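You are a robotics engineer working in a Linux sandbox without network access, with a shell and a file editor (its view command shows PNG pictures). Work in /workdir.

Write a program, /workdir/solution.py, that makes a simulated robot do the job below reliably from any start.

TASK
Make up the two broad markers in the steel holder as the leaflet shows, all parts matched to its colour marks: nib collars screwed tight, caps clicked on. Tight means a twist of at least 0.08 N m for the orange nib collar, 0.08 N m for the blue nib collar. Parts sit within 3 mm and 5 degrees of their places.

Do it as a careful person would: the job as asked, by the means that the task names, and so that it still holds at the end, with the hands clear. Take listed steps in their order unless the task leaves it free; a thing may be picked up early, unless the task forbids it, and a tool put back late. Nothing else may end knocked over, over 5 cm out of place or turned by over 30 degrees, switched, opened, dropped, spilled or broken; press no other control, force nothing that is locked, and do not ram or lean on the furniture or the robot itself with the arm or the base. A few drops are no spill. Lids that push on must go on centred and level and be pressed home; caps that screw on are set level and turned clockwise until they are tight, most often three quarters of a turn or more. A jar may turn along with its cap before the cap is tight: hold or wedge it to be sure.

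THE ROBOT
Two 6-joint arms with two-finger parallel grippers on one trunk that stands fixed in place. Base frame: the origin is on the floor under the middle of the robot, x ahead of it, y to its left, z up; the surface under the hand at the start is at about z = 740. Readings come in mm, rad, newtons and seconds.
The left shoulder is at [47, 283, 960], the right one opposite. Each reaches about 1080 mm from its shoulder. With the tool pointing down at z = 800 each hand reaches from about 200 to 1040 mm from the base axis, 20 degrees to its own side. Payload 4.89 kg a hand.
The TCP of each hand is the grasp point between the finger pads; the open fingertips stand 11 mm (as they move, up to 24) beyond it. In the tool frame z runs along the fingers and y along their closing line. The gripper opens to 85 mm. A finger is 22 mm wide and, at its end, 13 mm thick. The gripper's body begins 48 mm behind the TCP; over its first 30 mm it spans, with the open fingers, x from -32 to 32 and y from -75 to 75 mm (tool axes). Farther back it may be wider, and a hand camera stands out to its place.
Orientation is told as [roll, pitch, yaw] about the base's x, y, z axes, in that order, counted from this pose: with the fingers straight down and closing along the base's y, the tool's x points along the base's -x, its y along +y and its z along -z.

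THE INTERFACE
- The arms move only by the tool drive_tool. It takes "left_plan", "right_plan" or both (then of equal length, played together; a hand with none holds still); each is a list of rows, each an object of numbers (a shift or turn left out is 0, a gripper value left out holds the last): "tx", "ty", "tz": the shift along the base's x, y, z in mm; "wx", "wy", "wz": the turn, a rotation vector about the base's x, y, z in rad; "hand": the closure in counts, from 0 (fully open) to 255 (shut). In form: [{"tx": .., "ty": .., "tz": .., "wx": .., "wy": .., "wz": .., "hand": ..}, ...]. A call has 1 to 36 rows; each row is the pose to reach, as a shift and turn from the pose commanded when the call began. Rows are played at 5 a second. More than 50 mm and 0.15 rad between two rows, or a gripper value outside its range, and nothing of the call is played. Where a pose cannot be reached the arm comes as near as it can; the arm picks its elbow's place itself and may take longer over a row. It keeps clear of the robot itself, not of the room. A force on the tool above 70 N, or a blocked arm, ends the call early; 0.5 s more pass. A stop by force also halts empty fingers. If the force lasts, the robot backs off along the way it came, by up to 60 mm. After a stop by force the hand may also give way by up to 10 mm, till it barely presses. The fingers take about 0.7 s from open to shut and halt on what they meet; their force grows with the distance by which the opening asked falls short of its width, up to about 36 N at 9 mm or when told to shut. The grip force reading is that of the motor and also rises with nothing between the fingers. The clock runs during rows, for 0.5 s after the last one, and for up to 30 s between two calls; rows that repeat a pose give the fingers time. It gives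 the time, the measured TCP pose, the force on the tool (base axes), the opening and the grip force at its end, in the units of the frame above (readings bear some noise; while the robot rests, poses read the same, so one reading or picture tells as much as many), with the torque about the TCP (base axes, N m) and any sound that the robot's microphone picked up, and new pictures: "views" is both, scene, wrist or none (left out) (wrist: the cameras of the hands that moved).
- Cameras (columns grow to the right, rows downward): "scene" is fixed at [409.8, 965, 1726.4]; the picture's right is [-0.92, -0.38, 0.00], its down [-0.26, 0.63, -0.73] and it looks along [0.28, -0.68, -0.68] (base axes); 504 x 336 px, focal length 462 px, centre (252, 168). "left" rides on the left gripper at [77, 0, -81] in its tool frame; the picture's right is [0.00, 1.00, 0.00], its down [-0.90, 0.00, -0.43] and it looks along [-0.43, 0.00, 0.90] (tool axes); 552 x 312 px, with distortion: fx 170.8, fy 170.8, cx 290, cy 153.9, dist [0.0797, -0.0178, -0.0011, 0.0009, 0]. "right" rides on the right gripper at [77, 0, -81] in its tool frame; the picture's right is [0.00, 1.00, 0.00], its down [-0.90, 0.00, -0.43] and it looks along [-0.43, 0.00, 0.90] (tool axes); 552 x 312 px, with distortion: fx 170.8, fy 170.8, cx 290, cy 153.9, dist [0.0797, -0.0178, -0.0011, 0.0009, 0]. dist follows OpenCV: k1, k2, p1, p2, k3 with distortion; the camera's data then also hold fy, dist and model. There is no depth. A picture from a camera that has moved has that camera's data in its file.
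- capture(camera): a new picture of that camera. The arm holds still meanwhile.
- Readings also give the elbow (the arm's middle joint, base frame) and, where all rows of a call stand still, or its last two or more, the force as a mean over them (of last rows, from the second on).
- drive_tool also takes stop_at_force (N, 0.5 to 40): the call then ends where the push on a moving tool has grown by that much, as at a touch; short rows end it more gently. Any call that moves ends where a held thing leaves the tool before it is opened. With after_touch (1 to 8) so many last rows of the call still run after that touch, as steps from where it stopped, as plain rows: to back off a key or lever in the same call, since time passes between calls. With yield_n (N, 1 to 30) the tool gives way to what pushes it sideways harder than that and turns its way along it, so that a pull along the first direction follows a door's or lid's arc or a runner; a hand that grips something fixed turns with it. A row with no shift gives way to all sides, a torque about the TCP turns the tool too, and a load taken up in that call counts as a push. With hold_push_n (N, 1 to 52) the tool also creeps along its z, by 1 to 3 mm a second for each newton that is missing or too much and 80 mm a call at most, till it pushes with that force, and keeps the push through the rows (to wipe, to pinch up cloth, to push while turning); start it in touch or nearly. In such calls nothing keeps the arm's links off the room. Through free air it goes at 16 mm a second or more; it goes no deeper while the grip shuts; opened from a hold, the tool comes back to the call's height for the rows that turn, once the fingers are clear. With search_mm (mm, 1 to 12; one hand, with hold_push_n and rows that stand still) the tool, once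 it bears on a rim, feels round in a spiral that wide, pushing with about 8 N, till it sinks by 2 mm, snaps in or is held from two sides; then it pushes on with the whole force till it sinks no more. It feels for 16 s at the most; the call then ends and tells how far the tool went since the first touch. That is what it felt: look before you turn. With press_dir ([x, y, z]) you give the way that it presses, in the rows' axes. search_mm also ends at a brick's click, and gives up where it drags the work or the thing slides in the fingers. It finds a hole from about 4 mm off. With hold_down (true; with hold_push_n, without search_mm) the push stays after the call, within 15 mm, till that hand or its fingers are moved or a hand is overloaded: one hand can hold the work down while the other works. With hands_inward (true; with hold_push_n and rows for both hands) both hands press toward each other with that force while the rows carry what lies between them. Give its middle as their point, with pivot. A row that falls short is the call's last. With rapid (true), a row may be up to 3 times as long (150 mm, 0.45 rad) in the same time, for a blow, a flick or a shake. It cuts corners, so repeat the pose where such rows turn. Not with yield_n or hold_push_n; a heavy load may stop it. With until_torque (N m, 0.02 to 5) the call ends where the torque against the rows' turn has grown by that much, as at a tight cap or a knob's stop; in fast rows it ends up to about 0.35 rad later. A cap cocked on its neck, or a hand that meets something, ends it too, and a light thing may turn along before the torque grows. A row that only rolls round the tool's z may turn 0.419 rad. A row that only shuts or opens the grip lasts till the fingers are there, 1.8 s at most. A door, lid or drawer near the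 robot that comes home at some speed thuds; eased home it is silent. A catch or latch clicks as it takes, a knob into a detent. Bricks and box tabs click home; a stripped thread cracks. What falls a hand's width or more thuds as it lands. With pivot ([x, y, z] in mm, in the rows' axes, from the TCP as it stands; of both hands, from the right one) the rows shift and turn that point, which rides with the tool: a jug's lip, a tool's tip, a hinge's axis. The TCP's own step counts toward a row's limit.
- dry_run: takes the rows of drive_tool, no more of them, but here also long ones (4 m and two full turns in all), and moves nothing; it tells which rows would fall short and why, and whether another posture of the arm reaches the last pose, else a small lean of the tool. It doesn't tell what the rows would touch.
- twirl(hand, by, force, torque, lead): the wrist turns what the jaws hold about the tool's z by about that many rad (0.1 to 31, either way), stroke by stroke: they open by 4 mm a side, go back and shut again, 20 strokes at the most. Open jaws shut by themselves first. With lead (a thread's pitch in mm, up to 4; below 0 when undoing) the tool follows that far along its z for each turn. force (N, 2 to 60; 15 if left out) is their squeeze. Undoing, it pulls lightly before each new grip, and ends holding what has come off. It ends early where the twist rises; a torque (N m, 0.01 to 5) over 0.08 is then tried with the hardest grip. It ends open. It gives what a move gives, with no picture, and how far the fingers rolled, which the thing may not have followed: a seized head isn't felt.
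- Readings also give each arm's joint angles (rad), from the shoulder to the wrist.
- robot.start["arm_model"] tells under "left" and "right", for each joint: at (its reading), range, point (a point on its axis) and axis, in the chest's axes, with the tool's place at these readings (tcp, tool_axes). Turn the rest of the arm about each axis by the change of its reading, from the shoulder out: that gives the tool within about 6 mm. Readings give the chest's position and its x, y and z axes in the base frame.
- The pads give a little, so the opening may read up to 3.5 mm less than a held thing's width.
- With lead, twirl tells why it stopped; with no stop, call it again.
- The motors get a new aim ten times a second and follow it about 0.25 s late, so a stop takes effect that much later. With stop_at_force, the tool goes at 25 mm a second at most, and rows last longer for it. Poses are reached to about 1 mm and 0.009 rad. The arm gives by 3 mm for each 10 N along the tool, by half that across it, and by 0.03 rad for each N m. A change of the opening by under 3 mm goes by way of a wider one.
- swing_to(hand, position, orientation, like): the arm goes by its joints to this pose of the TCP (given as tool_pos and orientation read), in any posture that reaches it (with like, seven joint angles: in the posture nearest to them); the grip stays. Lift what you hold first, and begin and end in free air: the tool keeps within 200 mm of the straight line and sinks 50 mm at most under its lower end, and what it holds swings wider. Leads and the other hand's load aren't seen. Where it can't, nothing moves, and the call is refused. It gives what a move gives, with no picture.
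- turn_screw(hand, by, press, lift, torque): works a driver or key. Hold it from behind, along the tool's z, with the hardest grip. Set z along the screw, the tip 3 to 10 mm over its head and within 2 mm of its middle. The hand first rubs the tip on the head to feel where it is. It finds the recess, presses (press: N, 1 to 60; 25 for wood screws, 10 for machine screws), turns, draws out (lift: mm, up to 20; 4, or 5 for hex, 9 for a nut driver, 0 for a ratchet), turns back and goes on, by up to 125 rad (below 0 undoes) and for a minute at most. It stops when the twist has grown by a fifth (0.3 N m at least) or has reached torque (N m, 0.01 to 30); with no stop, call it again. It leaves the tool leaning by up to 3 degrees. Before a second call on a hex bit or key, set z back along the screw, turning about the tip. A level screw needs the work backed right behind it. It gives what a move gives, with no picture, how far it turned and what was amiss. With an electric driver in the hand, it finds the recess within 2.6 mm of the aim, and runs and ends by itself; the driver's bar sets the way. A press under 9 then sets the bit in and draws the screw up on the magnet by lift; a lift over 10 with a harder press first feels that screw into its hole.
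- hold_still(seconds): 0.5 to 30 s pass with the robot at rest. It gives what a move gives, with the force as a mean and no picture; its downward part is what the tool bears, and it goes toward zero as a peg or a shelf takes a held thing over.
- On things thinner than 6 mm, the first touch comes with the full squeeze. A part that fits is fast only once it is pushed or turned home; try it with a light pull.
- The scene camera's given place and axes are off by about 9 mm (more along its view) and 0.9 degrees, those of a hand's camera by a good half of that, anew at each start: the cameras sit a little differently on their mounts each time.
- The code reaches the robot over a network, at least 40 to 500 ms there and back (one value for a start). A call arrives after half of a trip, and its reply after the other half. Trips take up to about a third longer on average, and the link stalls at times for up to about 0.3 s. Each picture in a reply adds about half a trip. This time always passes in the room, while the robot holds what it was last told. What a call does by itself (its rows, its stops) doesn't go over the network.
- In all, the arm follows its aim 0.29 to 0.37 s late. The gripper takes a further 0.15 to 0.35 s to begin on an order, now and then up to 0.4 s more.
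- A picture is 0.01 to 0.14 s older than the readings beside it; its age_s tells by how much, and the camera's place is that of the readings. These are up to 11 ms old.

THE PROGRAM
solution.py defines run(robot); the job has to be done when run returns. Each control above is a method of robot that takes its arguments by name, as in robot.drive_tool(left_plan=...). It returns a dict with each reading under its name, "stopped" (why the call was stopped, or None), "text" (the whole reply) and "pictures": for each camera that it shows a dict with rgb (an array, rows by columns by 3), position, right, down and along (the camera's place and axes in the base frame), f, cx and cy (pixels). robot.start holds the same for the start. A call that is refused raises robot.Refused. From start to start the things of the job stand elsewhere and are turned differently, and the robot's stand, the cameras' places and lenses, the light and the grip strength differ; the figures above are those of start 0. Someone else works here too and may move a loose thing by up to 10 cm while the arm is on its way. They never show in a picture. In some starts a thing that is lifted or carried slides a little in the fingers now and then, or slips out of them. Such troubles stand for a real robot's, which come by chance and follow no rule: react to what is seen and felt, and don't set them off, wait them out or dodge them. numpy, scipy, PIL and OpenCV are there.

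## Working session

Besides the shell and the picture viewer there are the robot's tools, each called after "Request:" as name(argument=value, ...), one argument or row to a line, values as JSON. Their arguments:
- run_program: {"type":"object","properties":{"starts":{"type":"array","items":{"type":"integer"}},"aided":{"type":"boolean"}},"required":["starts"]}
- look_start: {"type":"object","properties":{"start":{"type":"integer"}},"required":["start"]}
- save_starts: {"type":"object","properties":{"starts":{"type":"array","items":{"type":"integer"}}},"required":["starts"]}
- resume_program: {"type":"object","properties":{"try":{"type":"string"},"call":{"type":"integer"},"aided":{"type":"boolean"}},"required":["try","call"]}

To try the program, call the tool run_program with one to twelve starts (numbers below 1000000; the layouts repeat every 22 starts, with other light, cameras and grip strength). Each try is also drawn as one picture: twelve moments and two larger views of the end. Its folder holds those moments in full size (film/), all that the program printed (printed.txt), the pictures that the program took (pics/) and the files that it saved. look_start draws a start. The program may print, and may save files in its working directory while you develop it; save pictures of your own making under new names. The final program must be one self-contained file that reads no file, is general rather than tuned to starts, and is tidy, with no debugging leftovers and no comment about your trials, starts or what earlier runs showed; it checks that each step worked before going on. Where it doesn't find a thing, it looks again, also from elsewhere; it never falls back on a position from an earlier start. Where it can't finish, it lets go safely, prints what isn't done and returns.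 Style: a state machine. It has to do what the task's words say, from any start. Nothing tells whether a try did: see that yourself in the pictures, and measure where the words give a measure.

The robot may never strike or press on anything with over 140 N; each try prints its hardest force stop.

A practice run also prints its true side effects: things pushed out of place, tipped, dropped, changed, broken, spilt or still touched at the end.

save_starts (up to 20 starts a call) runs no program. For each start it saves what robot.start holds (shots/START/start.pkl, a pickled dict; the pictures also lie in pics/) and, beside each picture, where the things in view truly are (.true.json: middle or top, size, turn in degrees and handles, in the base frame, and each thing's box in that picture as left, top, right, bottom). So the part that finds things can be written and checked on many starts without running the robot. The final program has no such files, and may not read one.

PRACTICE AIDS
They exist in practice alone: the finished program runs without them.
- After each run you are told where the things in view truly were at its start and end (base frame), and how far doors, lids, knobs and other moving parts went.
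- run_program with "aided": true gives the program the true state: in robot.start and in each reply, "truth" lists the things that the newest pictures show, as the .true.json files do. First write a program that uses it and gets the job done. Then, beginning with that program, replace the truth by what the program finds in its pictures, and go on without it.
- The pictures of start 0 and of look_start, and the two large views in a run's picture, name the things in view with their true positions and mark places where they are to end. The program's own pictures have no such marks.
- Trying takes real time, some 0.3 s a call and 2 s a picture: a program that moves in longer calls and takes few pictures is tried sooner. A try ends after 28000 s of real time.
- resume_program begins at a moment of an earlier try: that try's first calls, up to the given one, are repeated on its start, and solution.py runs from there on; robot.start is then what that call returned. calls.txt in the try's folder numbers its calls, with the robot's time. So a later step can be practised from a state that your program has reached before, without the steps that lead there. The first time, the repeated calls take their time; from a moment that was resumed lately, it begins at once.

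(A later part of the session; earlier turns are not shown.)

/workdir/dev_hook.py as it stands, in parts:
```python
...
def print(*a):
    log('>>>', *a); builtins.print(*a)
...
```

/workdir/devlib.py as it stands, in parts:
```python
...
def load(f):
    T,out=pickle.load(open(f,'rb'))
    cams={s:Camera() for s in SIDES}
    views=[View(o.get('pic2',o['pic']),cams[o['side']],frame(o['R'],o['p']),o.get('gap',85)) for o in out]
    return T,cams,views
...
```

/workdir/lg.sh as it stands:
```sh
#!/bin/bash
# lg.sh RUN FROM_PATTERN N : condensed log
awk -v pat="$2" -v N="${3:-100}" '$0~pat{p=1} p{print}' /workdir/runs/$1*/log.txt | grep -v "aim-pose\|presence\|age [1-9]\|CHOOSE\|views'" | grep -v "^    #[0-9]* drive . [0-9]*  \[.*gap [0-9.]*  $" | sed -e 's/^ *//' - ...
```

Request:
run_program(
  starts=[48,49,50,51,52,53],
  aided=true,
)

```text
start 48: the program ran to its end; ended at 936 s after 279 calls; force stops 0; side effects: none; picture: runs/021_start48/film.png
truly, at the start (base frame, mm): orange marker barrel middle [757.0, -242.0, 756.0], turned 178.0 degrees; orange ink cartridge middle [891.0, 43.0, 798.0], turned -90.0 degrees; blue marker barrel middle [835.0, 211.0, 793.0], turned -156.0 degrees; blue ink cartridge middle [891.0, 107.0, 798.0], turned -90.0 degrees; orange nib collar middle [712.0, 361.0, 755.0], turned -7.0 degrees; orange broad marker cap middle [925.0, -45.0, 766.0], turned 165.0 degrees; blue nib collar middle [932.0, 137.0, 775.0], turned 179.0 degrees; blue broad marker cap middle [694.0, 152.0, 766.0], turned 66.0 degrees
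truly, at the end (base frame, mm): orange marker barrel middle [777.0, 114.0, 801.0], turned -90.0 degrees; orange ink cartridge middle [777.0, 114.0, 808.0], turned -92.0 degrees; blue marker barrel middle [776.0, 34.0, 801.0], turned 90.0 degrees; blue ink cartridge middle [826.0, 99.0, 755.0], turned -16.0 degrees; orange nib collar middle [712.0, 361.0, 755.0], turned -7.0 degrees; orange broad marker cap middle [866.0, -210.0, 758.0], turned 155.0 degrees; blue nib collar middle [731.0, -211.0, 767.0], turned 149.0 degrees; blue broad marker cap middle [731.0, -90.0, 766.0], turned 49.0 degrees
lower: the blue cartridge left the fingers
inspect: the blue cartridge is not in its seat
approach: the planned grip no longer suits the blue cartridge
approach: the planned grip no longer suits the blue cartridge
not done: blue cartridge, orange collar, blue collar, orange cap, blue cap
clock 936 calls 279 pics 68 cpu 221

start 49: the program ran to its end; ended at 910 s after 318 calls; force stops 0; side effects: none; picture: runs/021_start49/film.png
truly, at the start (base frame, mm): orange marker barrel middle [673.0, 272.0, 793.0], turned -39.0 degrees; orange ink cartridge middle [841.0, 93.0, 798.0], turned -90.0 degrees; blue marker barrel middle [749.0, 386.0, 785.0], turned 56.0 degrees; blue ink cartridge middle [841.0, 157.0, 798.0], turned -90.0 degrees; orange nib collar middle [608.0, 63.0, 767.0], turned -34.0 degrees; orange broad marker cap middle [756.0, -78.0, 766.0], turned -34.0 degrees; blue nib collar middle [647.0, 4.0, 775.0], turned -61.0 degrees; blue broad marker cap middle [637.0, 153.0, 766.0], turned 107.0 degrees; steel marker holder middle [726.0, 125.0, 766.0], turned -90.0 degrees; marker project board middle [766.0, 125.0, 757.0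], turned -90.0 degrees
truly, at the end (base frame, mm): orange marker barrel middle [727.0, 165.0, 801.0], turned -2.0 degrees; blue marker barrel middle [726.0, 85.0, 801.0], turned -2.0 degrees; orange nib collar middle [727.0, 165.0, 863.0], turned -18.0 degrees; orange broad marker cap middle [727.0, 165.0, 879.0], turned -15.0 degrees; blue nib collar middle [726.0, 85.0, 863.0], turned -30.0 degrees; blue broad marker cap middle [726.0, 85.0, 879.0], turned 153.0 degrees
both markers are made up
clock 910 calls 318 pics 78 cpu 107

start 50: the program ran to its end; ended at 1048 s after 344 calls; force stops 0; side effects: none; picture: runs/021_start50/film.png
truly, at the start (base frame, mm): orange marker barrel middle [920.0, -127.0, 785.0], turned -42.0 degrees; orange ink cartridge middle [841.0, -57.0, 798.0], turned -90.0 degrees; blue marker barrel middle [852.0, -176.0, 793.0], turned 125.0 degrees; blue ink cartridge middle [841.0, 7.0, 798.0], turned -90.0 degrees; orange nib collar middle [839.0, 61.0, 775.0], turned -39.0 degrees; orange broad marker cap middle [672.0, -153.0, 766.0], turned -128.0 degrees; blue nib collar middle [931.0, -27.0, 767.0], turned -29.0 degrees; blue broad marker cap middle [614.0, -160.0, 758.0], turned -42.0 degrees; steel marker holder middle [726.0, -25.0, 766.0], turned -90.0 degrees; marker project board middle [766.0, -25.0, 757.0], turned -90.0 degrees
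truly, at the end (base frame, mm): orange marker barrel middle [726.0, 14.0, 801.0], turned -90.0 degrees; blue marker barrel middle [726.0, -66.0, 801.0], turned 179.0 degrees; orange nib collar middle [726.0, 14.0, 863.0], turned 31.0 degrees; orange broad marker cap middle [726.0, 14.0, 880.0], turned -134.0 degrees; blue nib collar middle [726.0, -66.0, 863.0], turned -50.0 degrees; blue broad marker cap middle [798.0, -342.0, 758.0], turned -46.0 degrees
lower: injected
not done: blue cap
clock 1047 calls 344 pics 74 cpu 119

start 51: the program ran to its end; ended at 1124 s after 367 calls; force stops 0; side effects: none; picture: runs/021_start51/film.png
truly, at the start (base frame, mm): orange marker barrel middle [854.0, -348.0, 785.0], turned -33.0 degrees; orange ink cartridge middle [891.0, -107.0, 798.0], turned -90.0 degrees; blue marker barrel middle [657.0, 116.0, 785.0], turned -155.0 degrees; blue ink cartridge middle [891.0, -43.0, 798.0], turned -90.0 degrees; orange nib collar middle [796.0, 86.0, 775.0], turned 89.0 degrees; orange broad marker cap middle [886.0, 3.0, 766.0], turned -30.0 degrees; blue nib collar middle [1009.0, -225.0, 753.0], turned -98.0 degrees; blue broad marker cap middle [857.0, 177.0, 755.0], turned 178.0 degrees; steel marker holder middle [776.0, -75.0, 766.0], turned -90.0 degrees
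truly, at the end (base frame, mm): orange marker barrel middle [774.0, -33.0, 801.0], turned -1.0 degrees; blue marker barrel middle [773.0, -113.0, 801.0], turned -90.0 degrees; orange nib collar middle [774.0, -33.0, 863.0], turned 103.0 degrees; orange broad marker cap middle [774.0, -33.0, 880.0], turned 10.0 degrees; blue nib collar middle [773.0, -113.0, 863.0], turned -78.0 degrees; blue broad marker cap middle [773.0, -113.0, 879.0], turned 13.0 degrees
both markers are made up
clock 1124 calls 367 pics 81 cpu 118

start 52: the program ran to its end; ended at 1051 s after 323 calls; force stops 0; side effects: none; picture: runs/021_start52/film.png
truly, at the start (base frame, mm): orange marker barrel middle [849.0, -53.0, 793.0], turned 149.0 degrees; orange ink cartridge middle [841.0, 43.0, 798.0], turned -90.0 degrees; blue marker barrel middle [764.0, 363.0, 756.0], turned 164.0 degrees; blue ink cartridge middle [841.0, 107.0, 798.0], turned -90.0 degrees; orange nib collar middle [692.0, 363.0, 755.0], turned -4.0 degrees; orange broad marker cap middle [944.0, 50.0, 758.0], turned -155.0 degrees; blue nib collar middle [662.0, 132.0, 775.0], turned -101.0 degrees; blue broad marker cap middle [930.0, -31.0, 758.0], turned 148.0 degrees; steel marker holder middle [726.0, 75.0, 766.0], turned -90.0 degrees
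truly, at the end (base frame, mm): orange marker barrel middle [726.0, 115.0, 801.0], turned 88.0 degrees; blue marker barrel middle [725.0, 35.0, 801.0], turned 89.0 degrees; orange nib collar middle [726.0, 115.0, 863.0], turned -6.0 degrees; orange broad marker cap middle [726.0, 115.0, 879.0], turned -141.0 degrees; blue nib collar middle [725.0, 35.0, 863.0], turned -89.0 degrees; blue broad marker cap middle [725.0, 35.0, 879.0], turned 123.0 degrees
both markers are made up
clock 1051 calls 323 pics 78 cpu 119

start 53: the program ran to its end; ended at 1043 s after 406 calls; force stops 2, the hardest at 80 N; side effects: mk cap orange on the floor; picture: runs/021_start53/film.png
truly, at the start (base frame, mm): orange marker barrel middle [647.0, -89.0, 793.0], turned -164.0 degrees; orange ink cartridge middle [841.0, -57.0, 798.0], turned -90.0 degrees; blue marker barrel middle [962.0, 78.0, 756.0], turned -171.0 degrees; blue ink cartridge middle [841.0, 7.0, 798.0], turned -90.0 degrees; orange nib collar middle [877.0, 272.0, 753.0], turned -154.0 degrees; orange broad marker cap middle [620.0, -149.0, 758.0], turned -161.0 degrees; blue nib collar middle [802.0, -303.0, 767.0], turned -150.0 degrees; blue broad marker cap middle [783.0, 299.0, 758.0], turned 135.0 degrees; steel marker holder middle [726.0, -25.0, 766.0], turned -90.0 degrees; marker project board middle [766.0, -25.0, 757.0], turned -90.0 degrees
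truly, at the end (base frame, mm): orange marker barrel middle [707.0, 139.0, 764.0], turned 142.0 degrees; blue marker barrel middle [590.0, -55.0, 801.0], turned 67.0 degrees; blue ink cartridge middle [590.0, -56.0, 808.0], turned -16.0 degrees; orange nib collar middle [774.0, 138.0, 764.0], turned 90.0 degrees; blue nib collar middle [802.0, -303.0, 767.0], turned -150.0 degrees; blue broad marker cap middle [783.0, 299.0, 758.0], turned 135.0 degrees
lower: the blue cartridge left the fingers
lower: the orange cartridge stopped 86 mm too high
the blue cartridge is no longer where it was
lower: the blue cartridge stopped 87 mm too high
lower: the orange collar stopped 9 mm too high
lower: the orange collar touched something too soon
transfer: the left arm was stopped: stopped in row 12 (left hand): the force on the tool passed its limit at 73 N (the readings are from after the stop); the commanded pose is now the measured one
transfer: the left arm was stopped: stopped in row 6 (left hand): the force on the tool passed its limit at 80 N (the readings are from after the stop); the commanded pose is now the measured one
lower: the orange collar touched something too soon
lower: the orange collar touched something too soon
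lower: the orange collar touched something too soon
lower: the orange collar touched something too soon
the orange collar has slid in the fingers
the orange cap is no longer where it was
seek_holder: the holder is not seen where it was
not done: orange collar, blue collar, orange cap, blue cap
clock 1043 calls 406 pics 73 cpu 164
```

```bash
cd /workdir; ./lg.sh 021_start53 'INJECT poke' 230
```

```text
!!! INJECT poke orange
offset [-1.6  1.5  0. ]
[434s cpu 95] LOWER orange cartridge
#152 drive r 6 {'stop_a': 4} [722.9  14.3 951.8] f [-0.6 -0.3 -0.6] gap 12.5  
#159 drive r 34 {'stop_a': 4} [723.6  15.8 947.6] f [-0.4 -0.7  0.2] gap 12.5  4 (right: touch 
#164 drive r 34 {'stop_a': 4} [724.4  15.3 947.4] f [-0.5  0.3  1. ] gap 12.5  5 (right: touch 
#168 drive r 34 {'stop_a': 4} [722.   13.6 947.2] f [0.1 0.1 0.5] gap 12.5  5 (right: touch 
#171 drive r 34 {'stop_a': 4} [722.8  15.9 947.4] f [-0.9 -1.   1.6] gap 12.5  4 (right: touch 
#175 drive r 34 {'stop_a': 4} [722.7  12.8 947.4] f [ 0.4 -0.4  0.6] gap 12.5  4 (right: touch 
#179 drive r 34 {'stop_a': 4} [725.8  16.1 947.2] f [ 0.9 -0.4  2.8] gap 12.5  5 (right: touch 
#185 drive r 34 {'stop_a': 4} [719.4  12.1 947.4] f [-1.   0.8  0.6] gap 12.5  4 (right: touch 
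= orange cartridge b-t [ 0.5  0.5 -0.1] tilt 0/0 age 0
>>> lower: the orange cartridge stopped 86 mm too high
[477s cpu 95] RECOVER orange cartridge
= orange cartridge b-t [ 0.5  0.5 -0.1] tilt 0/0 age 0
[477s cpu 95] TRANSFER orange cartridge
.see_grip 0.83 middle [-0.3  0.  53.8] pitch -0.2
.update_grip 0.3 grip [-0.3  0.  53.5]
.track_holder True [725.  -26.5 784.   -0.1]
.track_barrel True [725.1  13.3 755.8]
= orange cartridge b-t [ 1.3  0.3 -0.6] tilt 0/1 age 0
[482s cpu 96] LOWER orange cartridge
#190 drive r 6 {'stop_a': 4} [726.4  13.9 951.8] f [ 0.1  0.4 -0.6] gap 12.5  
#193 drive r 34 {'stop_a': 4} [723.9  13.2 876.3] f [ 0.2 -0.4  0. ] gap 12.5  
= orange cartridge b-t [ 0.5 -0.  -0.5] tilt 0/1 age 0
[495s cpu 96] RELEASE orange cartridge
= orange cartridge b-t [ 0.5  1.  14.5] tilt 0/0 age 0
!!! INJECT press cartridge
[497s cpu 96] INSPECT orange cartridge
.best_fit n=23 share 0.78
.fit_in_seat 0.78 over 0.4 at [724.4  13.  760.4]
= orange cartridge b-t [ 0.3  1.  -0.1] tilt 0/0 age 0
[513s cpu 97] PRESS orange cartridge
#204 drive l 4 {'stop_a': 4} [726.2  12.9 879.7] f [-0.4  0.3  0.3] gap 0.0  4 (left: touch 
#205 drive l 5 {'hold_p': 8} [726.9  12.3 879.4] f [-0.8  1.   7.8] gap 0.0  
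= orange cartridge b-t [ 0.3  1.  -0.1] tilt 0/0 age 0
[525s cpu 97] INSPECT orange cartridge
.best_fit n=23 share 0.60
.fit_in_seat 0.60 over -0.1 at [724.7  13.  759.9]
= orange cartridge b-t [ 0.6  1.  -0.6] tilt 0/0 age 0
.adopt left cost 8.8 take[lean 15 az -171 yaw 9 z 777] leave[lean 75 az -30 yaw -30 z 870] SEAT
[534s cpu 102] APPROACH blue cartridge
.refine blue cartridge 0.92 [689.9 142.4 754.7]
>>> the blue cartridge is no longer where it was
[546s cpu 102] LOCATE blue cartridge
= orange barrel b-t [ 1.1  0.4 -0.2] tilt 0/0 age 0
= blue barrel b-t [-0.3 -1.3  0.4] tilt 0/0 age 0
= orange cartridge b-t [ 0.6  1.  -0.6] tilt 0/0 age 0
= orange collar b-t [1.6 1.6 0.2] tilt 111/111 age 0
= blue collar b-t [ 0.5  0.1 -0. ] tilt 0/0 age 0
= orange cap b-t [1.3 0.1 0.5] tilt 0/0 age 0
= blue cap b-t [-0.4  0.7  0.5] tilt 0/0 age 0
[553s cpu 103] LOCATE blue cartridge
.find_part blue cartridge views 2 (array([756. ,  94. , 754.7]), array([0.9, 0.4, 0. ]))
= orange barrel b-t [ 1.1  0.4 -0.2] tilt 0/0 age 0
= blue barrel b-t [-0.3 -1.3  0.4] tilt 0/0 age 0
= orange cartridge b-t [ 0.6  1.  -0.6] tilt 0/0 age 0
= blue cartridge b-t [ 0.  -0.  -0.3] tilt 90/90 age 0
= orange collar b-t [1.6 1.6 0.2] tilt 111/111 age 0
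= blue collar b-t [ 0.5  0.1 -0. ] tilt 0/0 age 0
= orange cap b-t [1.3 0.1 0.5] tilt 0/0 age 0
= blue cap b-t [-0.4  0.7  0.5] tilt 0/0 age 0
.adopt left cost 8.8 take[lean 15 az -154 yaw 26 z 777] leave[lean 75 az -30 yaw -30 z 870] SEAT
[553s cpu 106] APPROACH blue cartridge
.refine blue cartridge 0.91 [756.1  94.8 754.7]
.refine blue cartridge 0.95 [756.   94.6 754.7]
= blue cartridge b-t [-0.   0.6 -0.3] tilt 90/90 age 0
[564s cpu 107] GRASP blue cartridge
#225 drive l 5 {'stop_a': 5} [797.8 115.  777.8] f [ 0.5 -0.8 -0.6] gap 26.8  
= blue cartridge b-t [-0.   0.6  0.7] tilt 90/90 age 0
[568s cpu 107] TRANSFER blue cartridge
.see_grip 0.91 middle [38.5  0.5 34.8] pitch -75.1
.update_grip 0.6 grip [39.1  0.5 34.9]
.track_holder False [725.  -26.5 784.   -0.1]
.track_barrel False [723.7 -68.3 756.4]
= blue cartridge b-t [ 1.1  0.3 -0. ] tilt 0/0 age 0
!!! INJECT poke blue
offset [-0.8 -2.1  0. ]
[590s cpu 108] LOWER blue cartridge
#233 drive l 6 {'stop_a': 4} [701.8 -59.5 943.7] f [-0.5 -0.6  0.2] gap 12.7  
#235 drive l 34 {'stop_a': 4} [700.9 -58.3 940.8] f [ 0.6 -0.8  1.3] gap 12.7  5 (left: touch 
#240 drive l 34 {'stop_a': 4} [703.  -59.7 940.7] f [ 0.5 -0.4  2.1] gap 12.7  5 (left: touch 
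#245 drive l 34 {'stop_a': 4} [698.4 -56.9 940.8] f [ 0.2 -0.3  1. ] gap 12.7  5 (left: touch 
#251 drive l 34 {'stop_a': 4} [702.9 -56.8 940.9] f [ 0.  -0.6  1.7] gap 12.7  4 (left: touch 
#254 drive l 34 {'stop_a': 4} [701.  -59.6 940.8] f [ 0.1 -0.1  0.8] gap 12.7  4 (left: touch 
#261 drive l 34 {'stop_a': 4} [703.4 -61.1 940.7] f [0.9 0.1 1.2] gap 12.7  5 (left: touch 
#266 drive l 34 {'stop_a': 4} [698.5 -57.9 941. ] f [ 0.7 -0.8  1.2] gap 12.7  5 (left: touch 
= blue cartridge b-t [ 1.8 -0.6  0.4] tilt 0/1 age 0
>>> lower: the blue cartridge stopped 87 mm too high
[632s cpu 109] RECOVER blue cartridge
.adopt left cost 1.5 take[lean 75 az 13 yaw 13 z 941] leave[lean 15 az -135 yaw 45 z 778] rest [812. 105. 755.] ax [0.7 0.7 0. ]
= blue cartridge b-t [ 1.8 -0.6  0.4] tilt 0/1 age 0
[632s cpu 110] TRANSFER blue cartridge
.see_grip 0.90 middle [39.2  0.6 34.8] pitch -75.1
.update_grip 0.2 grip [39.1  0.6 34.9]
= blue cartridge b-t [-0.5  0.3 -0.5] tilt 90/90 age 0
[648s cpu 111] LOWER blue cartridge
#272 drive l 6 {'stop_a': 4} [878.5 171.6 781.2] f [ 0.3 -0.2  0.2] gap 12.7  
#276 drive l 5 {'stop_a': 4} [879.6 170.9 777.8] f [0.  0.1 1.1] gap 12.7  5 (left: touch 
= blue cartridge b-t [-0.8  0.4 -0.7] tilt 90/90 age 0
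[656s cpu 112] RELEASE blue cartridge
= blue cartridge b-t [-0.8  0.4  0.7] tilt 90/90 age 0
.adopt left cost 9.1 take[lean 15 az -135 yaw 45 z 777] leave[lean 75 az -30 yaw -30 z 870] SEAT
[658s cpu 114] APPROACH blue cartridge
.refine blue cartridge 0.92 [846.8 138.2 754.7]
.refine blue cartridge 0.95 [846.4 138.2 754.7]
= blue cartridge b-t [-0.6  0.2  0.7] tilt 90/90 age 0
[668s cpu 114] GRASP blue cartridge
#284 drive l 5 {'stop_a': 5} [878.9 171.2 777. ] f [ 0.6 -0.4 -0.1] gap 27.6  
= blue cartridge b-t [0.4 0.2 0.7] tilt 90/90 age 0
[672s cpu 114] TRANSFER blue cartridge
.see_grip 0.86 middle [38.6  0.4 33.8] pitch -75.0
.update_grip 0.2 grip [38.8  0.4 33.9]
.track_holder False [725.  -26.5 784.   -0.1]
.track_barrel False [723.7 -68.3 756.4]
= blue cartridge b-t [0.3 0.6 0.7] tilt 0/1 age 0
[687s cpu 115] SEEK_HOLDER blue cartridge
.track_holder False [725.  -26.5 784.   -0.1]
.track_holder True [724.8 -26.1 784.   -0.2]
= blue cartridge b-t [0.4 1.  0.5] tilt 75/74 age 0
[709s cpu 117] LOWER blue cartridge
#299 drive l 6 {'stop_a': 4} [703.8 -56.9 944. ] f [-0.2  0.  -0.2] gap 12.7  
#300 drive l 34 {'stop_a': 4} [703.1 -57.1 940.5] f [ 1.6 -0.2  2.1] gap 12.7  5 (left: touch 
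#307 drive l 34 {'stop_a': 4} [705.8 -57.3 940.4] f [ 0.3 -0.4  1.3] gap 12.7  4 (left: touch 
#314 drive l 34 {'stop_a': 4} [702.7 -54.7 870. ] f [ 0.5 -0.5  1.4] gap 12.7  
= blue cartridge b-t [-0.4  0.1  1.1] tilt 0/1 age 0
[746s cpu 118] RELEASE blue cartridge
= blue cartridge b-t [-1.4  1.1 16.1] tilt 0/0 age 0
[747s cpu 118] INSPECT blue cartridge
.best_fit n=23 share 0.75
.fit_in_seat 0.75 over 0.8 at [723.6 -67.2 760.8]
= blue cartridge b-t [-0.4 -0.2  0.3] tilt 0/0 age 0
.adopt left cost 5.3 take[lean 51 az -62 yaw 118 z 767] leave[lean 60 az -0 yaw -0 z 862] SEAT
[764s cpu 121] APPROACH orange collar
.refine orange collar 0.84 [877.6 271.4 753.2]
.refine orange collar 0.83 [877.4 271.7 753.2]
.refine blue cap 0.94 [782.2 299.5 758.5]
= orange collar b-t [ 0.4 -0.3  0.2] tilt 111/111 age 0
[783s cpu 121] GRASP orange collar
#333 drive l 10 {'stop_a': 5} [874.4 275.5 766.6] f [-0.4  0.7 -0.1] gap 44.5  
= orange collar b-t [ 1.4 -0.3 -0.8] tilt 111/111 age 0
[791s cpu 121] TRANSFER orange collar
.see_grip 0.55 middle [-7.8  0.9 12.1] pitch -60.0
.best_fit n=12 share 0.56
.see_grip 0.56 middle [-7.9  1.  12.1] pitch -60.0
.best_fit n=22 share 0.65
.see_grip 0.65 middle [-8.1  0.9 11.6] pitch -57.5
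.update_grip 0.0 grip [-7.8  0.9 12.1]
.track_holder False [724.8 -26.1 784.   -0.2]
.track_barrel True [724.7  13.3 755.8]
= orange collar b-t [ 0.8  0.5 -0.3] tilt 0/1 age 0
!!! INJECT seek collar
[807s cpu 123] SEEK_HOLDER orange collar
.track_holder True [724.3 -26.1 784.   -0.2]
= orange collar b-t [ 1.3  0.7 -0.3] tilt 62/61 age 0
[818s cpu 125] LOWER orange collar
#343 drive l 6 {'stop_a': 4} [707.9  12.3 885.2] f [ 0.3  0.5 -0.4] gap 29.7  
#346 drive l 14 {'stop_a': 4} [710.   12.2 872.5] f [-0.7  0.2  1. ] gap 29.7  10 (left: touch 
#347 drive l 5 {'hold_p': 10, 'search': 4} [710.5  12.4 872. ] f [-0.2  1.1  8.3] gap 29.7 the left went: [0.6, -0.1, -0.3] 
#350 drive l 7 {'stop_a': 4} [710.4  12.9 871.5] f [ 0.4  0.8 -0.5] gap 29.7  3 (left: touch 
= orange collar b-t [ 0.8  1.5 -0.2] tilt 0/1 age 0
>>> lower: the orange collar stopped 9 mm too high
[855s cpu 126] RECOVER orange collar
= orange collar b-t [ 0.8  1.5 -0.2] tilt 0/1 age 0
[855s cpu 126] TRANSFER orange collar
.see_grip 0.52 middle [-7.8  0.8 12.1] pitch -60.0
.best_fit n=12 share 0.53
.see_grip 0.53 middle [-7.7  0.8 12.2] pitch -60.0
.best_fit n=22 share 0.60
.see_grip 0.60 middle [-8.   0.8 11.7] pitch -58.1
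.best_fit n=143 share 0.60
.see_grip 0.60 middle [-8.   0.8 11.8] pitch -58.4
.update_grip 0.1 grip [-7.8  0.8 12.1]
.track_holder False [724.3 -26.1 784.   -0.2]
.track_barrel False [724.4  13.4 755.8]
= orange collar b-t [1.5 0.6 0.4] tilt 0/1 age 0
[860s cpu 130] LOWER orange collar
#355 drive l 6 {'stop_a': 4} [710.   11.8 895.4] f [ 0.5 -0.7  0.6] gap 29.7  6 (left: touch 
= orange collar b-t [40.5  0.6 15.4] tilt 0/1 age 0
>>> lower: the orange collar touched something too soon
[868s cpu 130] RECOVER orange collar
.adopt left cost 2.0 take[lean 60 az -52 yaw -51 z 911] leave[lean 30 az -180 yaw -0 z 777] rest [668. 139. 763.] ax [1. 0. 0.]
= orange collar b-t [40.5  0.6 15.4] tilt 0/1 age 0
[868s cpu 131] TRANSFER orange collar
#357 drive l 35  [700.1 120.7 847.1] f [-0.6  1.3  5.1] gap 28.7 stops so far: 1, the hardest at 73 N |  12 (left: the force on the tool passed its limit at 73 N (the readings are from after
= orange collar b-t [  49.5 -108.4   50.4] tilt 0/2 age 0
>>> transfer: the left arm was stopped:  12 (left: the force on the tool passed its limit at 73 N (the readings are from after the stop); the commanded pose is now the measured one
[873s cpu 132] RECOVER orange collar
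#358 drive l 3  [700.4 119.  847.4] f [-0.5 -0.5  0.7] gap 28.7 stops so far: 1, the hardest at 73 N 
= orange collar b-t [  49.5 -106.4   50.4] tilt 0/3 age 0
[874s cpu 132] TRANSFER orange collar
#359 drive l 4  [698.9 117.6 845.9] f [-1.   0.8 55.4] gap 28.7 stops so far: 1, the hardest at 73 N 
#360 drive l 35  [701.6 118.9 848. ] f [-1.  -1.   5.9] gap 32.0 stops so far: 2, the hardest at 80 N |  6 (left: the force on the tool passed its limit at 80 N (the readings are from after 
= orange collar b-t [  48.5 -106.4   50.4] tilt 0/2 age 0
>>> transfer: the left arm was stopped:  6 (left: the force on the tool passed its limit at 80 N (the readings are from after the stop); the commanded pose is now the measured one
[878s cpu 132] RECOVER orange collar
#361 drive l 3  [702.1 118.8 848.3] f [-0.1  0.1  1.7] gap 32.0 stops so far: 2, the hardest at 80 N 
.adopt left cost 2.2 take[lean 60 az -52 yaw -51 z 911] leave[lean 30 az -90 yaw 90 z 769] rest [ 693. -338.  755.] ax [0. 1. 0.]
= orange collar b-t [  48.5 -106.4   50.4] tilt 0/2 age 0
[879s cpu 133] TRANSFER orange collar
#362 drive l 5  [703.  118.  829.8] f [-2.3  0.2 34.8] gap 32.4 stops so far: 2, the hardest at 80 N 
#363 drive l 35  [691.1 233.8 815.8] f [1.5 7.5 5.5] gap 31.8 stops so far: 2, the hardest at 80 N 
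#364 drive l 35  [691.8  16.  904.5] f [-0.1  0.5 -0.8] gap 31.8 stops so far: 2, the hardest at 80 N 
#365 drive l 25  [ 695.4 -309.4  795.1] f [ 0.3 -0.4 -0.2] gap 31.8 stops so far: 2, the hardest at 80 N 
.see_grip 0.27 middle [-9.5 -0.3 15.1] pitch -60.0
.best_fit n=12 share 0.29
.see_grip 0.29 middle [-10.   -0.4  15.8] pitch -60.0
.best_fit n=22 share 0.29
.see_grip 0.29 middle [-10.8  -0.4  16.3] pitch -57.1
.best_fit n=143 share 0.40
.see_grip 0.40 middle [-2.9  0.5  2.4] pitch -43.9
.update_grip 3.4 grip [-9.5 -0.3 15.1]
= orange collar b-t [  1.2 -30.7 -15.3] tilt 90/73 age 0
[905s cpu 138] LOWER orange collar
#367 drive l 3  [ 693.3 -311.3  797.7] f [ 0.4 -1.1 -0.4] gap 31.8 stops so far: 2, the hardest at 80 N 
#368 drive l 6 {'stop_a': 4} [ 693.5 -311.7  789. ] f [-0.7 -0.5  1.7] gap 31.8 stops so far: 2, the hardest at 80 N |  5 (left: touch 
= orange collar b-t [  3.2 -28.7  -8.3] tilt 90/74 age 0
>>> lower: the orange collar touched something too soon
[912s cpu 138] RECOVER orange collar
= orange collar b-t [  3.2 -28.7  -8.3] tilt 90/74 age 0
[912s cpu 138] TRANSFER orange collar
#369 drive l 2  [ 692.4 -312.2  794. ] f [ 0.3 -0.4 -0.7] gap 31.8 stops so far: 2, the hardest at 80 N 
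#370 drive l 3  [ 692.2 -312.   798.5] f [-0.7 -0.4 -0.4] gap 31.8 stops so far: 2, the hardest at 80 N 
.see_grip 0.32 middle [-8.6 -1.5 13.7] pitch -60.0
.best_fit n=12 share 0.32
.see_grip 0.32 middle [-8.6 -1.5 13.7] pitch -60.0
.best_fit n=22 share 0.32
.see_grip 0.32 middle [-8.5 -1.7 13.7] pitch -60.4
.best_fit n=143 share 0.37
.see_grip 0.37 middle [-4.2  0.5  3.1] pitch -41.7
```

View /workdir/runs/021_start53/film.png

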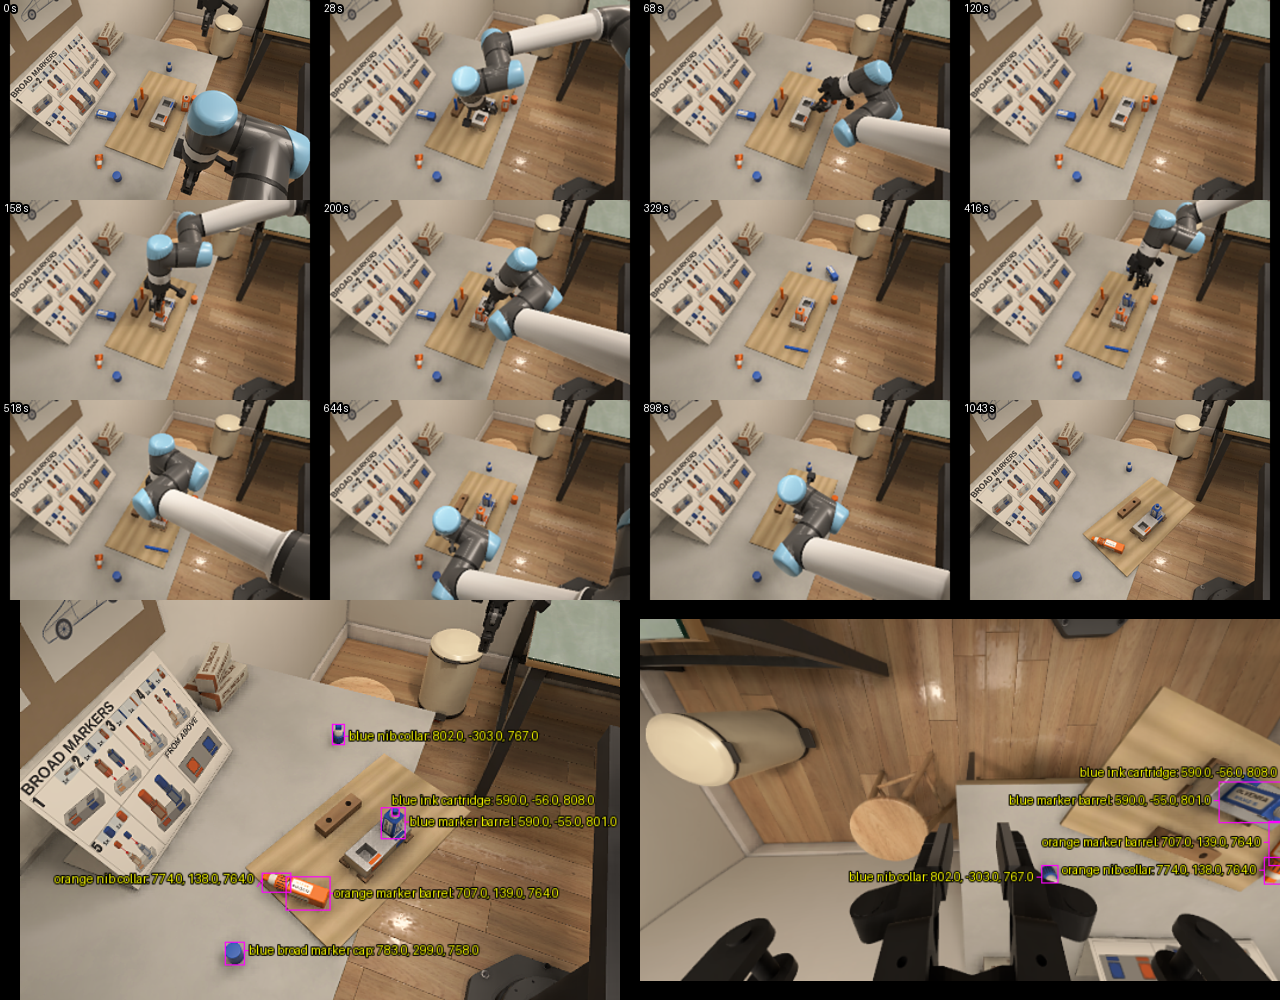

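```bash
cd /workdir; cat > tr.py <<'EOF'
import pickle,glob,sys,numpy as np
np.set_printoptions(precision=1,suppress=True,linewidth=200)
d=glob.glob(f'/workdir/runs/{sys.argv[1]}*')[0]
rec=[r for r in pickle.load(open(d+'/rec.pkl','rb')) if not isinstance(r,str)]
a,b=int(sys.argv[2]),int(sys.argv[3])
for n in range(a,min(b+1,len(rec))):
    r=rec[n];kw=r.get('kw',{})
    side=kw.get('hand') or ('left' if 'left_plan' in kw else 'right')
    s=' '.join('%s %s t%s y%s|'%(t['name'].split()[0][0]+t['name'].split()[-1][:4],np.array(t['centre']),t.get('tilt'),t.get('yaw',t.get('turn'))) for t in r.get('truth') or [] if any(k in t['name'] for k in sys.argv[4].split(',')))
    print(n,side[0],len(kw.get(side+'_plan',[])),{k[:6]:v for k,v in kw.items() if 'plan' not in k and k!='press_dir'} or '',np.array(r[side+'_tool_pos']),np.array(r[side+'_force']),r[side+'_finger_gap'],s)
EOF
python3 tr.py 021_start53 341 357 'orange marker barrel,orange nib,holder'; grep -h -A2 "INSPECT .* collar" runs/0{19,20,21}*/log.txt | grep -v INSPECT | grep -v best_fit | head -3;  for d in runs/0{18,19,20,21}*; do grep -A12 "RELEASE .* collar" $d/log.txt | grep "fit_in_seat" | awk '{printf "%s ", $4}'; done; echo
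```

```text
341 l 6  [670.2 -61.5 907.9] [-0.1  1.  -0.7] 29.7 obarr [724.  13. 801.] t0 y180.0| ocoll [678. -64. 897.] t61 y55.0| shold [725. -27. 766.] t0 y-90.0|
342 l 29  [709.3  11.9 906.8] [ 0.1  0.5 -0.1] 29.7 obarr [724.  13. 801.] t0 y180.0| ocoll [723.  12. 908.] t1 y104.0| shold [725. -27. 766.] t0 y-90.0|
343 l 6 {'stop_a': 4} [707.9  12.3 885.2] [ 0.3  0.5 -0.4] 29.7 obarr [724.  13. 801.] t0 y180.0| ocoll [722.  12. 886.] t1 y104.0| shold [725. -27. 766.] t0 y-90.0|
344 l 1  [709.   12.4 886.7] [ 0.2 -0.1  0.3] 29.7 obarr [724.  13. 801.] t0 y180.0| ocoll [723.  13. 887.] t1 y104.0| shold [725. -27. 766.] t0 y-90.0|
345 l 1  [710.5  12.  886.7] [ 0.1 -0.2 -0.5] 29.7 obarr [724.  13. 801.] t0 y180.0| ocoll [724.  12. 887.] t1 y104.0| shold [725. -27. 766.] t0 y-90.0|
346 l 14 {'stop_a': 4} [710.   12.2 872.5] [-0.7  0.2  1. ] 29.7 obarr [724.  13. 801.] t0 y180.0| ocoll [724.  12. 873.] t1 y104.0| shold [725. -27. 766.] t0 y-90.0|
347 l 5 {'hold_p': 10, 'search': 4} [710.5  12.4 872. ] [-0.2  1.1  8.3] 29.7 obarr [725.  13. 801.] t1 y-180.0| ocoll [724.  13. 873.] t2 y106.0| shold [725. -27. 766.] t0 y-90.0|
348 l 3  [710.2  12.6 872.3] [-0.9  0.2  3.8] 29.7 obarr [724.  13. 801.] t0 y-180.0| ocoll [724.  13. 873.] t1 y105.0| shold [725. -27. 766.] t0 y-90.0|
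349 l 3  [710.1  12.6 872.4] [-0.1 -0.5  0. ] 29.7 obarr [724.  13. 801.] t0 y-180.0| ocoll [724.  13. 873.] t1 y105.0| shold [725. -27. 766.] t0 y-90.0|
350 l 7 {'stop_a': 4} [710.4  12.9 871.5] [ 0.4  0.8 -0.5] 29.7 obarr [724.  13. 805.] t0 y180.0| ocoll [724.  13. 872.] t1 y105.0| shold [725. -27. 766.] t0 y-90.0|
351 l 5  [710.   12.3 903.9] [ 0.4 -0.3 -0.8] 29.7 obarr [724.  12. 837.] t1 y180.0| ocoll [724.  12. 904.] t1 y105.0| shold [725. -27. 766.] t0 y-90.0|
352 l 5  [749.6  11.9 910.4] [-0.2  0.3 -0.9] 29.7 obarr [764.  11. 844.] t1 y179.0| ocoll [763.  12. 911.] t1 y104.0| shold [725. -27. 766.] t0 y-90.0|
353 l 1 {'views': 'wrist'} [749.6  12.  910.5] [-0.1  0.3 -1.4] 29.7 obarr [764.  11. 844.] t1 y179.0| ocoll [763.  12. 911.] t1 y104.0| shold [725. -27. 766.] t0 y-90.0|
354 l 5  [709.9  11.5 909.2] [ 0.7 -0.4 -1.2] 29.7 obarr [724.  10. 843.] t1 y179.0| ocoll [723.  12. 910.] t1 y104.0| shold [725. -27. 766.] t0 y-90.0|
355 l 6 {'stop_a': 4} [710.   11.8 895.4] [ 0.5 -0.7  0.6] 29.7 obarr [724.  11. 829.] t1 y179.0| ocoll [724.  12. 896.] t1 y104.0| shold [725. -27. 766.] t0 y-90.0|
356 l 2  [709.6  12.6 902.2] [ 0.1  0.4 -1. ] 29.7 obarr [724.  12. 836.] t1 y179.0| ocoll [723.  13. 903.] t1 y104.0| shold [725. -27. 766.] t0 y-90.0|
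357 l 35  [700.1 120.7 847.1] [-0.6  1.3  5.1] 28.7 obarr [716. 118. 793.] t2 y-179.0| ocoll [715. 121. 861.] t2 y104.0| shold [725. -27. 766.] t0 y-90.0|
    #139 drive l 8  [725.6 -35.5 933.5] f [ 0.6 -0.2 -0.7] gap 44.0  
    #140 drive l 8  [690.2 -35.3 941.1] f [ 1.4  0.2 -0.8] gap 44.0  
--
5.0 5.2 4.8 4.6 5.3 4.4 5.3 4.4 5.5 4.6 4.6 5.2 5.1 4.8 4.3 5.2 4.9 4.9 4.9 5.1 4.5 4.5 4.5 5.1 5.3 5.3 4.4 5.1 5.0 4.4 4.7 4.2 4.5 5.1 5.2 5.1 5.1 4.6 4.5 4.8 4.8 5.3 4.7 5.1 5.2 5.1 4.9 5.0 5.0 5.0 5.1 
```

```bash
cd /workdir; ./lg.sh 021_start48 'INJECT poke blue' 150
```

```text
!!! INJECT poke blue
offset [1.6 1.5 0. ]
[502s cpu 77] LOWER blue cartridge
#163 drive r 6 {'stop_a': 4} [757.5  23.5 944.8] f [-0.6 -0.4 -0.7] gap 11.3  
#165 drive r 34 {'stop_a': 4} [757.1  24.6 941.9] f [0.3 0.2 0.4] gap 11.3  5 (right: touch 
#169 drive r 34 {'stop_a': 4} [759.6  26.  941.6] f [ 0.6 -0.5  0.6] gap 0.0  5 (right: touch 
= blue cartridge b-t [-85.8 -42.2  81.7] tilt 0/101 age 0
>>> lower: the blue cartridge left the fingers
[517s cpu 77] RECOVER blue cartridge
#170 drive r 1  [759.6  25.9 942. ] f [ 0.7  0.4 -0.3] gap 26.9 heard: thud 
= blue cartridge b-t [-46.5 -60.8 139.3] tilt 0/90 age 0
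[519s cpu 77] RELEASE blue cartridge
= blue cartridge b-t [-46.5 -60.8 139.3] tilt 0/90 age 0
[520s cpu 77] INSPECT blue cartridge
.best_fit n=23 share 0.04
.fit_in_seat 0.04 over 60.2 at [775.8  35.5 820.9]
.best_fit n=23 share 0.04
.fit_in_seat 0.04 over 74.1 at [775.6  35.9 834.9]
>>> inspect: the blue cartridge is not in its seat
[549s cpu 81] RECOVER blue cartridge
[549s cpu 81] LOCATE blue cartridge
= orange barrel b-t [-1.3  1.4  0.6] tilt 0/0 age 0
= blue barrel b-t [-0.2  1.5  1. ] tilt 0/0 age 0
= orange cartridge b-t [-1.1  1.3  1. ] tilt 0/0 age 0
= orange collar b-t [-1.6  0.3  0.9] tilt 90/90 age 0
= blue collar b-t [-0.6  0.5  0.8] tilt 0/0 age 0
= orange cap b-t [-0.4  0.4  1.2] tilt 0/0 age 0
= blue cap b-t [-0.6  0.6  1.2] tilt 0/0 age 0
[558s cpu 81] LOCATE blue cartridge
= orange barrel b-t [-1.3  1.4  0.6] tilt 0/0 age 0
= blue barrel b-t [-0.2  1.5  1. ] tilt 0/0 age 0
= orange cartridge b-t [-1.1  1.3  1. ] tilt 0/0 age 0
= orange collar b-t [-1.6  0.3  0.9] tilt 90/90 age 0
= blue collar b-t [-0.6  0.5  0.8] tilt 0/0 age 0
= orange cap b-t [-0.4  0.4  1.2] tilt 0/0 age 0
= blue cap b-t [-0.6  0.6  1.2] tilt 0/0 age 0
[565s cpu 81] LOCATE blue cartridge
.find_part blue cartridge views 2 (array([833.1, 124.1, 755.5]), array([0.3, 1. , 0. ]))
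= orange barrel b-t [-1.3  1.4  0.6] tilt 0/0 age 0
= blue barrel b-t [-0.2  1.5  1. ] tilt 0/0 age 0
= orange cartridge b-t [-1.1  1.3  1. ] tilt 0/0 age 0
= blue cartridge b-t [ 7.1 25.1  0.5] tilt 90/90 age 0
= orange collar b-t [-1.6  0.3  0.9] tilt 90/90 age 0
= blue collar b-t [-0.6  0.5  0.8] tilt 0/0 age 0
= orange cap b-t [-0.4  0.4  1.2] tilt 0/0 age 0
= blue cap b-t [-0.6  0.6  1.2] tilt 0/0 age 0
.adopt left cost 10.1 take[lean 15 az -106 yaw -106 z 778] leave[lean 75 az 30 yaw -150 z 871] SEAT
[565s cpu 85] APPROACH blue cartridge
.refine blue cartridge 0.60 [831.3 119.5 755.5]
.refine blue cartridge 0.68 [830.3 116.2 755.5]
.refine blue collar 0.88 [931.8 137.7 775.8]
= blue cartridge b-t [ 4.3 17.2  0.5] tilt 90/90 age 0
>>> approach: the planned grip no longer suits the blue cartridge
[586s cpu 86] RECOVER blue cartridge
= blue cartridge b-t [ 4.3 17.2  0.5] tilt 90/90 age 0
.adopt left cost 27.3 take[lean 0 az 0 yaw 75 z 776] leave[lean 0 az 0 yaw -0 z 768] rest [772. 360. 747.] ax [1. 0. 0.]
[586s cpu 91] APPROACH blue cartridge
.refine blue cartridge 0.67 [829.7 117.  755.5]
.refine blue cartridge 0.74 [828.5 112.3 755.5]
.refine blue collar 0.84 [931.7 137.7 775.7]
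= blue cartridge b-t [ 2.5 13.3  0.5] tilt 90/90 age 0
>>> approach: the planned grip no longer suits the blue cartridge
[608s cpu 92] RECOVER blue cartridge
= blue cartridge b-t [ 2.5 13.3  0.5] tilt 90/90 age 0
.adopt none
[608s cpu 98] MAKE_ROOM blue cartridge
.adopt left cost 2.4 take[lean 15 az -1 yaw -1 z 781] leave[lean 15 az 0 yaw 0 z 781] rest [745. 240. 749.] ax [0. 0. 1.]
= blue collar b-t [-0.3  0.7  0.7] tilt 0/0 age 0
[608s cpu 115] APPROACH blue collar
.refine blue collar 0.82 [931.4 137.6 775.8]
.refine blue collar 0.86 [931.3 137.7 775.8]
.refine blue cartridge 0.76 [828.1 109.7 755.4]
= blue collar b-t [-0.7  0.7  0.8] tilt 0/0 age 0
[643s cpu 116] GRASP blue collar
#205 drive l 13 {'stop_a': 5} [928.  138.  780.8] f [-0.1  1.3  0.6] gap 43.8  
= blue collar b-t [-0.7  0.7  0.8] tilt 0/0 age 0
[651s cpu 116] TRANSFER blue collar
.see_grip 0.84 middle [-1.4  0.9  6.4] pitch -15.0
.update_grip 0.6 grip [-1.6  0.9  5.7]
= blue collar b-t [-1.   1.1  0.7] tilt 0/0 age 0
[660s cpu 117] LOWER blue collar
#212 drive l 6 {'stop_a': 4} [742.1 238.8 784.7] f [-0.1  0.5  0.2] gap 30.0  
#213 drive l 5 {'stop_a': 4} [742.4 238.7 780.9] f [0.7 0.6 0.3] gap 30.0  5 (left: touch 
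= blue collar b-t [-0.8  1.2  1.2] tilt 0/0 age 0
[666s cpu 117] RELEASE blue collar
= blue collar b-t [-0.8  1.2  0.8] tilt 0/0 age 0
.adopt none
[668s cpu 121] MAKE_ROOM blue cartridge
.adopt left cost 0.5 take[lean 0 az 0 yaw -14 z 786] leave[lean 0 az 0 yaw 0 z 779] rest [834. 360. 741.] ax [0. 0. 1.]
= blue cap b-t [-0.6  0.6  1.2] tilt 0/0 age 0
[668s cpu 144] APPROACH blue cap
.refine blue cap 0.88 [693.7 152.7 767.3]
.refine blue cap 0.94 [693.8 152.7 767.3]
.refine blue collar 0.84 [745.  239.8 775.8]
= blue cap b-t [-0.2  0.7  1.3] tilt 0/0 age 0
[707s cpu 145] GRASP blue cap
#220 drive l 8 {'stop_a': 5} [694.3 152.4 786. ] f [-0.1 -1.2  0.1] gap 43.9  
= blue cap b-t [-0.2  0.7  1.3] tilt 0/0 age 0
[712s cpu 145] TRANSFER blue cap
.see_grip 0.82 middle [ 0.1  1.1 19.5] pitch 0.1
.update_grip 0.4 grip [ 0.2  1.1 19.1]
= blue cap b-t [-0.9  1.3  0.8] tilt 0/0 age 0
[722s cpu 145] LOWER blue cap
#226 drive l 6 {'stop_a': 4} [834.9 358.8 782.1] f [ 0.  -0.2 -0.4] gap 29.3  
#227 drive l 5 {'stop_a': 4} [835.1 358.9 778.3] f [-0.8  0.8  0.8] gap 29.3  5 (left: touch 
= blue cap b-t [-0.5  1.3  0.3] tilt 0/0 age 0
[728s cpu 145] RELEASE blue cap
= blue cap b-t [-0.5  1.3  1.3] tilt 0/0 age 0
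.adopt none
[730s cpu 151] MAKE_ROOM blue cartridge
.adopt left cost 2.4 take[lean 15 az 0 yaw 0 z 781] leave[lean 15 az -30 yaw -30 z 773] rest [ 731. -210.  741.] ax [0. 0. 1.]
= blue collar b-t [-1.   0.8  0.8] tilt 0/0 age 0
[730s cpu 167] APPROACH blue collar
.refine blue collar 0.86 [745.4 239.9 775.8]
.refine blue collar 0.91 [745.1 239.9 775.8]
.refine orange collar 0.65 [711.5 361.3 755.9]
= blue collar b-t [-0.9  0.9  0.8] tilt 0/0 age 0
[763s cpu 168] GRASP blue collar
#234 drive l 13 {'stop_a': 5} [743.4 239.6 780.5] f [ 0.4  0.5 -0.1] gap 43.6  
= blue collar b-t [-0.9 -0.1  0.8] tilt 0/0 age 0
[769s cpu 168] TRANSFER blue collar
.see_grip 0.68 middle [-0.3  1.   5.5] pitch -14.9
.best_fit n=12 share 0.69
.see_grip 0.69 middle [-0.3  1.   5.6] pitch -14.9
.best_fit n=22 share 0.68
.see_grip 0.68 middle [-0.4  1.   5.6] pitch -15.5
.update_grip 0.2 grip [-0.3  1.   5.4]
= blue collar b-t [-0.1  0.6  0.8] tilt 0/0 age 0
[785s cpu 170] LOWER blue collar
#241 drive l 6 {'stop_a': 4} [ 729.4 -209.7  776.6] f [ 0.8  0.5 -0.1] gap 29.8  
#242 drive l 5 {'stop_a': 4} [ 729.5 -210.   772.7] f [ 0.5 -1.   1.5] gap 29.8  5 (left: touch 
= blue collar b-t [0.1 0.8 0.3] tilt 0/0 age 0
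[792s cpu 171] RELEASE blue collar
= blue collar b-t [0.1 0.8 0.8] tilt 0/0 age 0
.adopt none
[794s cpu 177] MAKE_ROOM blue cartridge
.adopt right cost 0.8 take[lean 15 az 11 yaw 11 z 786] leave[lean 15 az 0 yaw 0 z 778] rest [ 866. -209.  741.] ax [0. 0. 1.]
= orange cap b-t [-0.4  0.4  1.2] tilt 0/0 age 0
[794s cpu 193] APPROACH orange cap
.refine orange cap 0.88 [924.5 -44.2 767.3]
.refine orange cap 0.94 [924.4 -44.2 767.3]
= orange cap b-t [-0.6  0.8  1.3] tilt 0/0 age 0
[835s cpu 193] GRASP orange cap
#250 drive r 8 {'stop_a': 5} [922.7 -43.5 787.5] f [-0.1  0.   0.3] gap 44.1  
= orange cap b-t [-0.6 -0.2  0.3] tilt 0/0 age 0
[841s cpu 193] TRANSFER orange cap
.see_grip 0.78 middle [ 3.4  1.4 19.3] pitch -15.1
.best_fit n=12 share 0.78
.see_grip 0.78 middle [ 3.5  1.4 19.3] pitch -15.1
.update_grip 0.1 grip [ 3.4  1.4 19.2]
```

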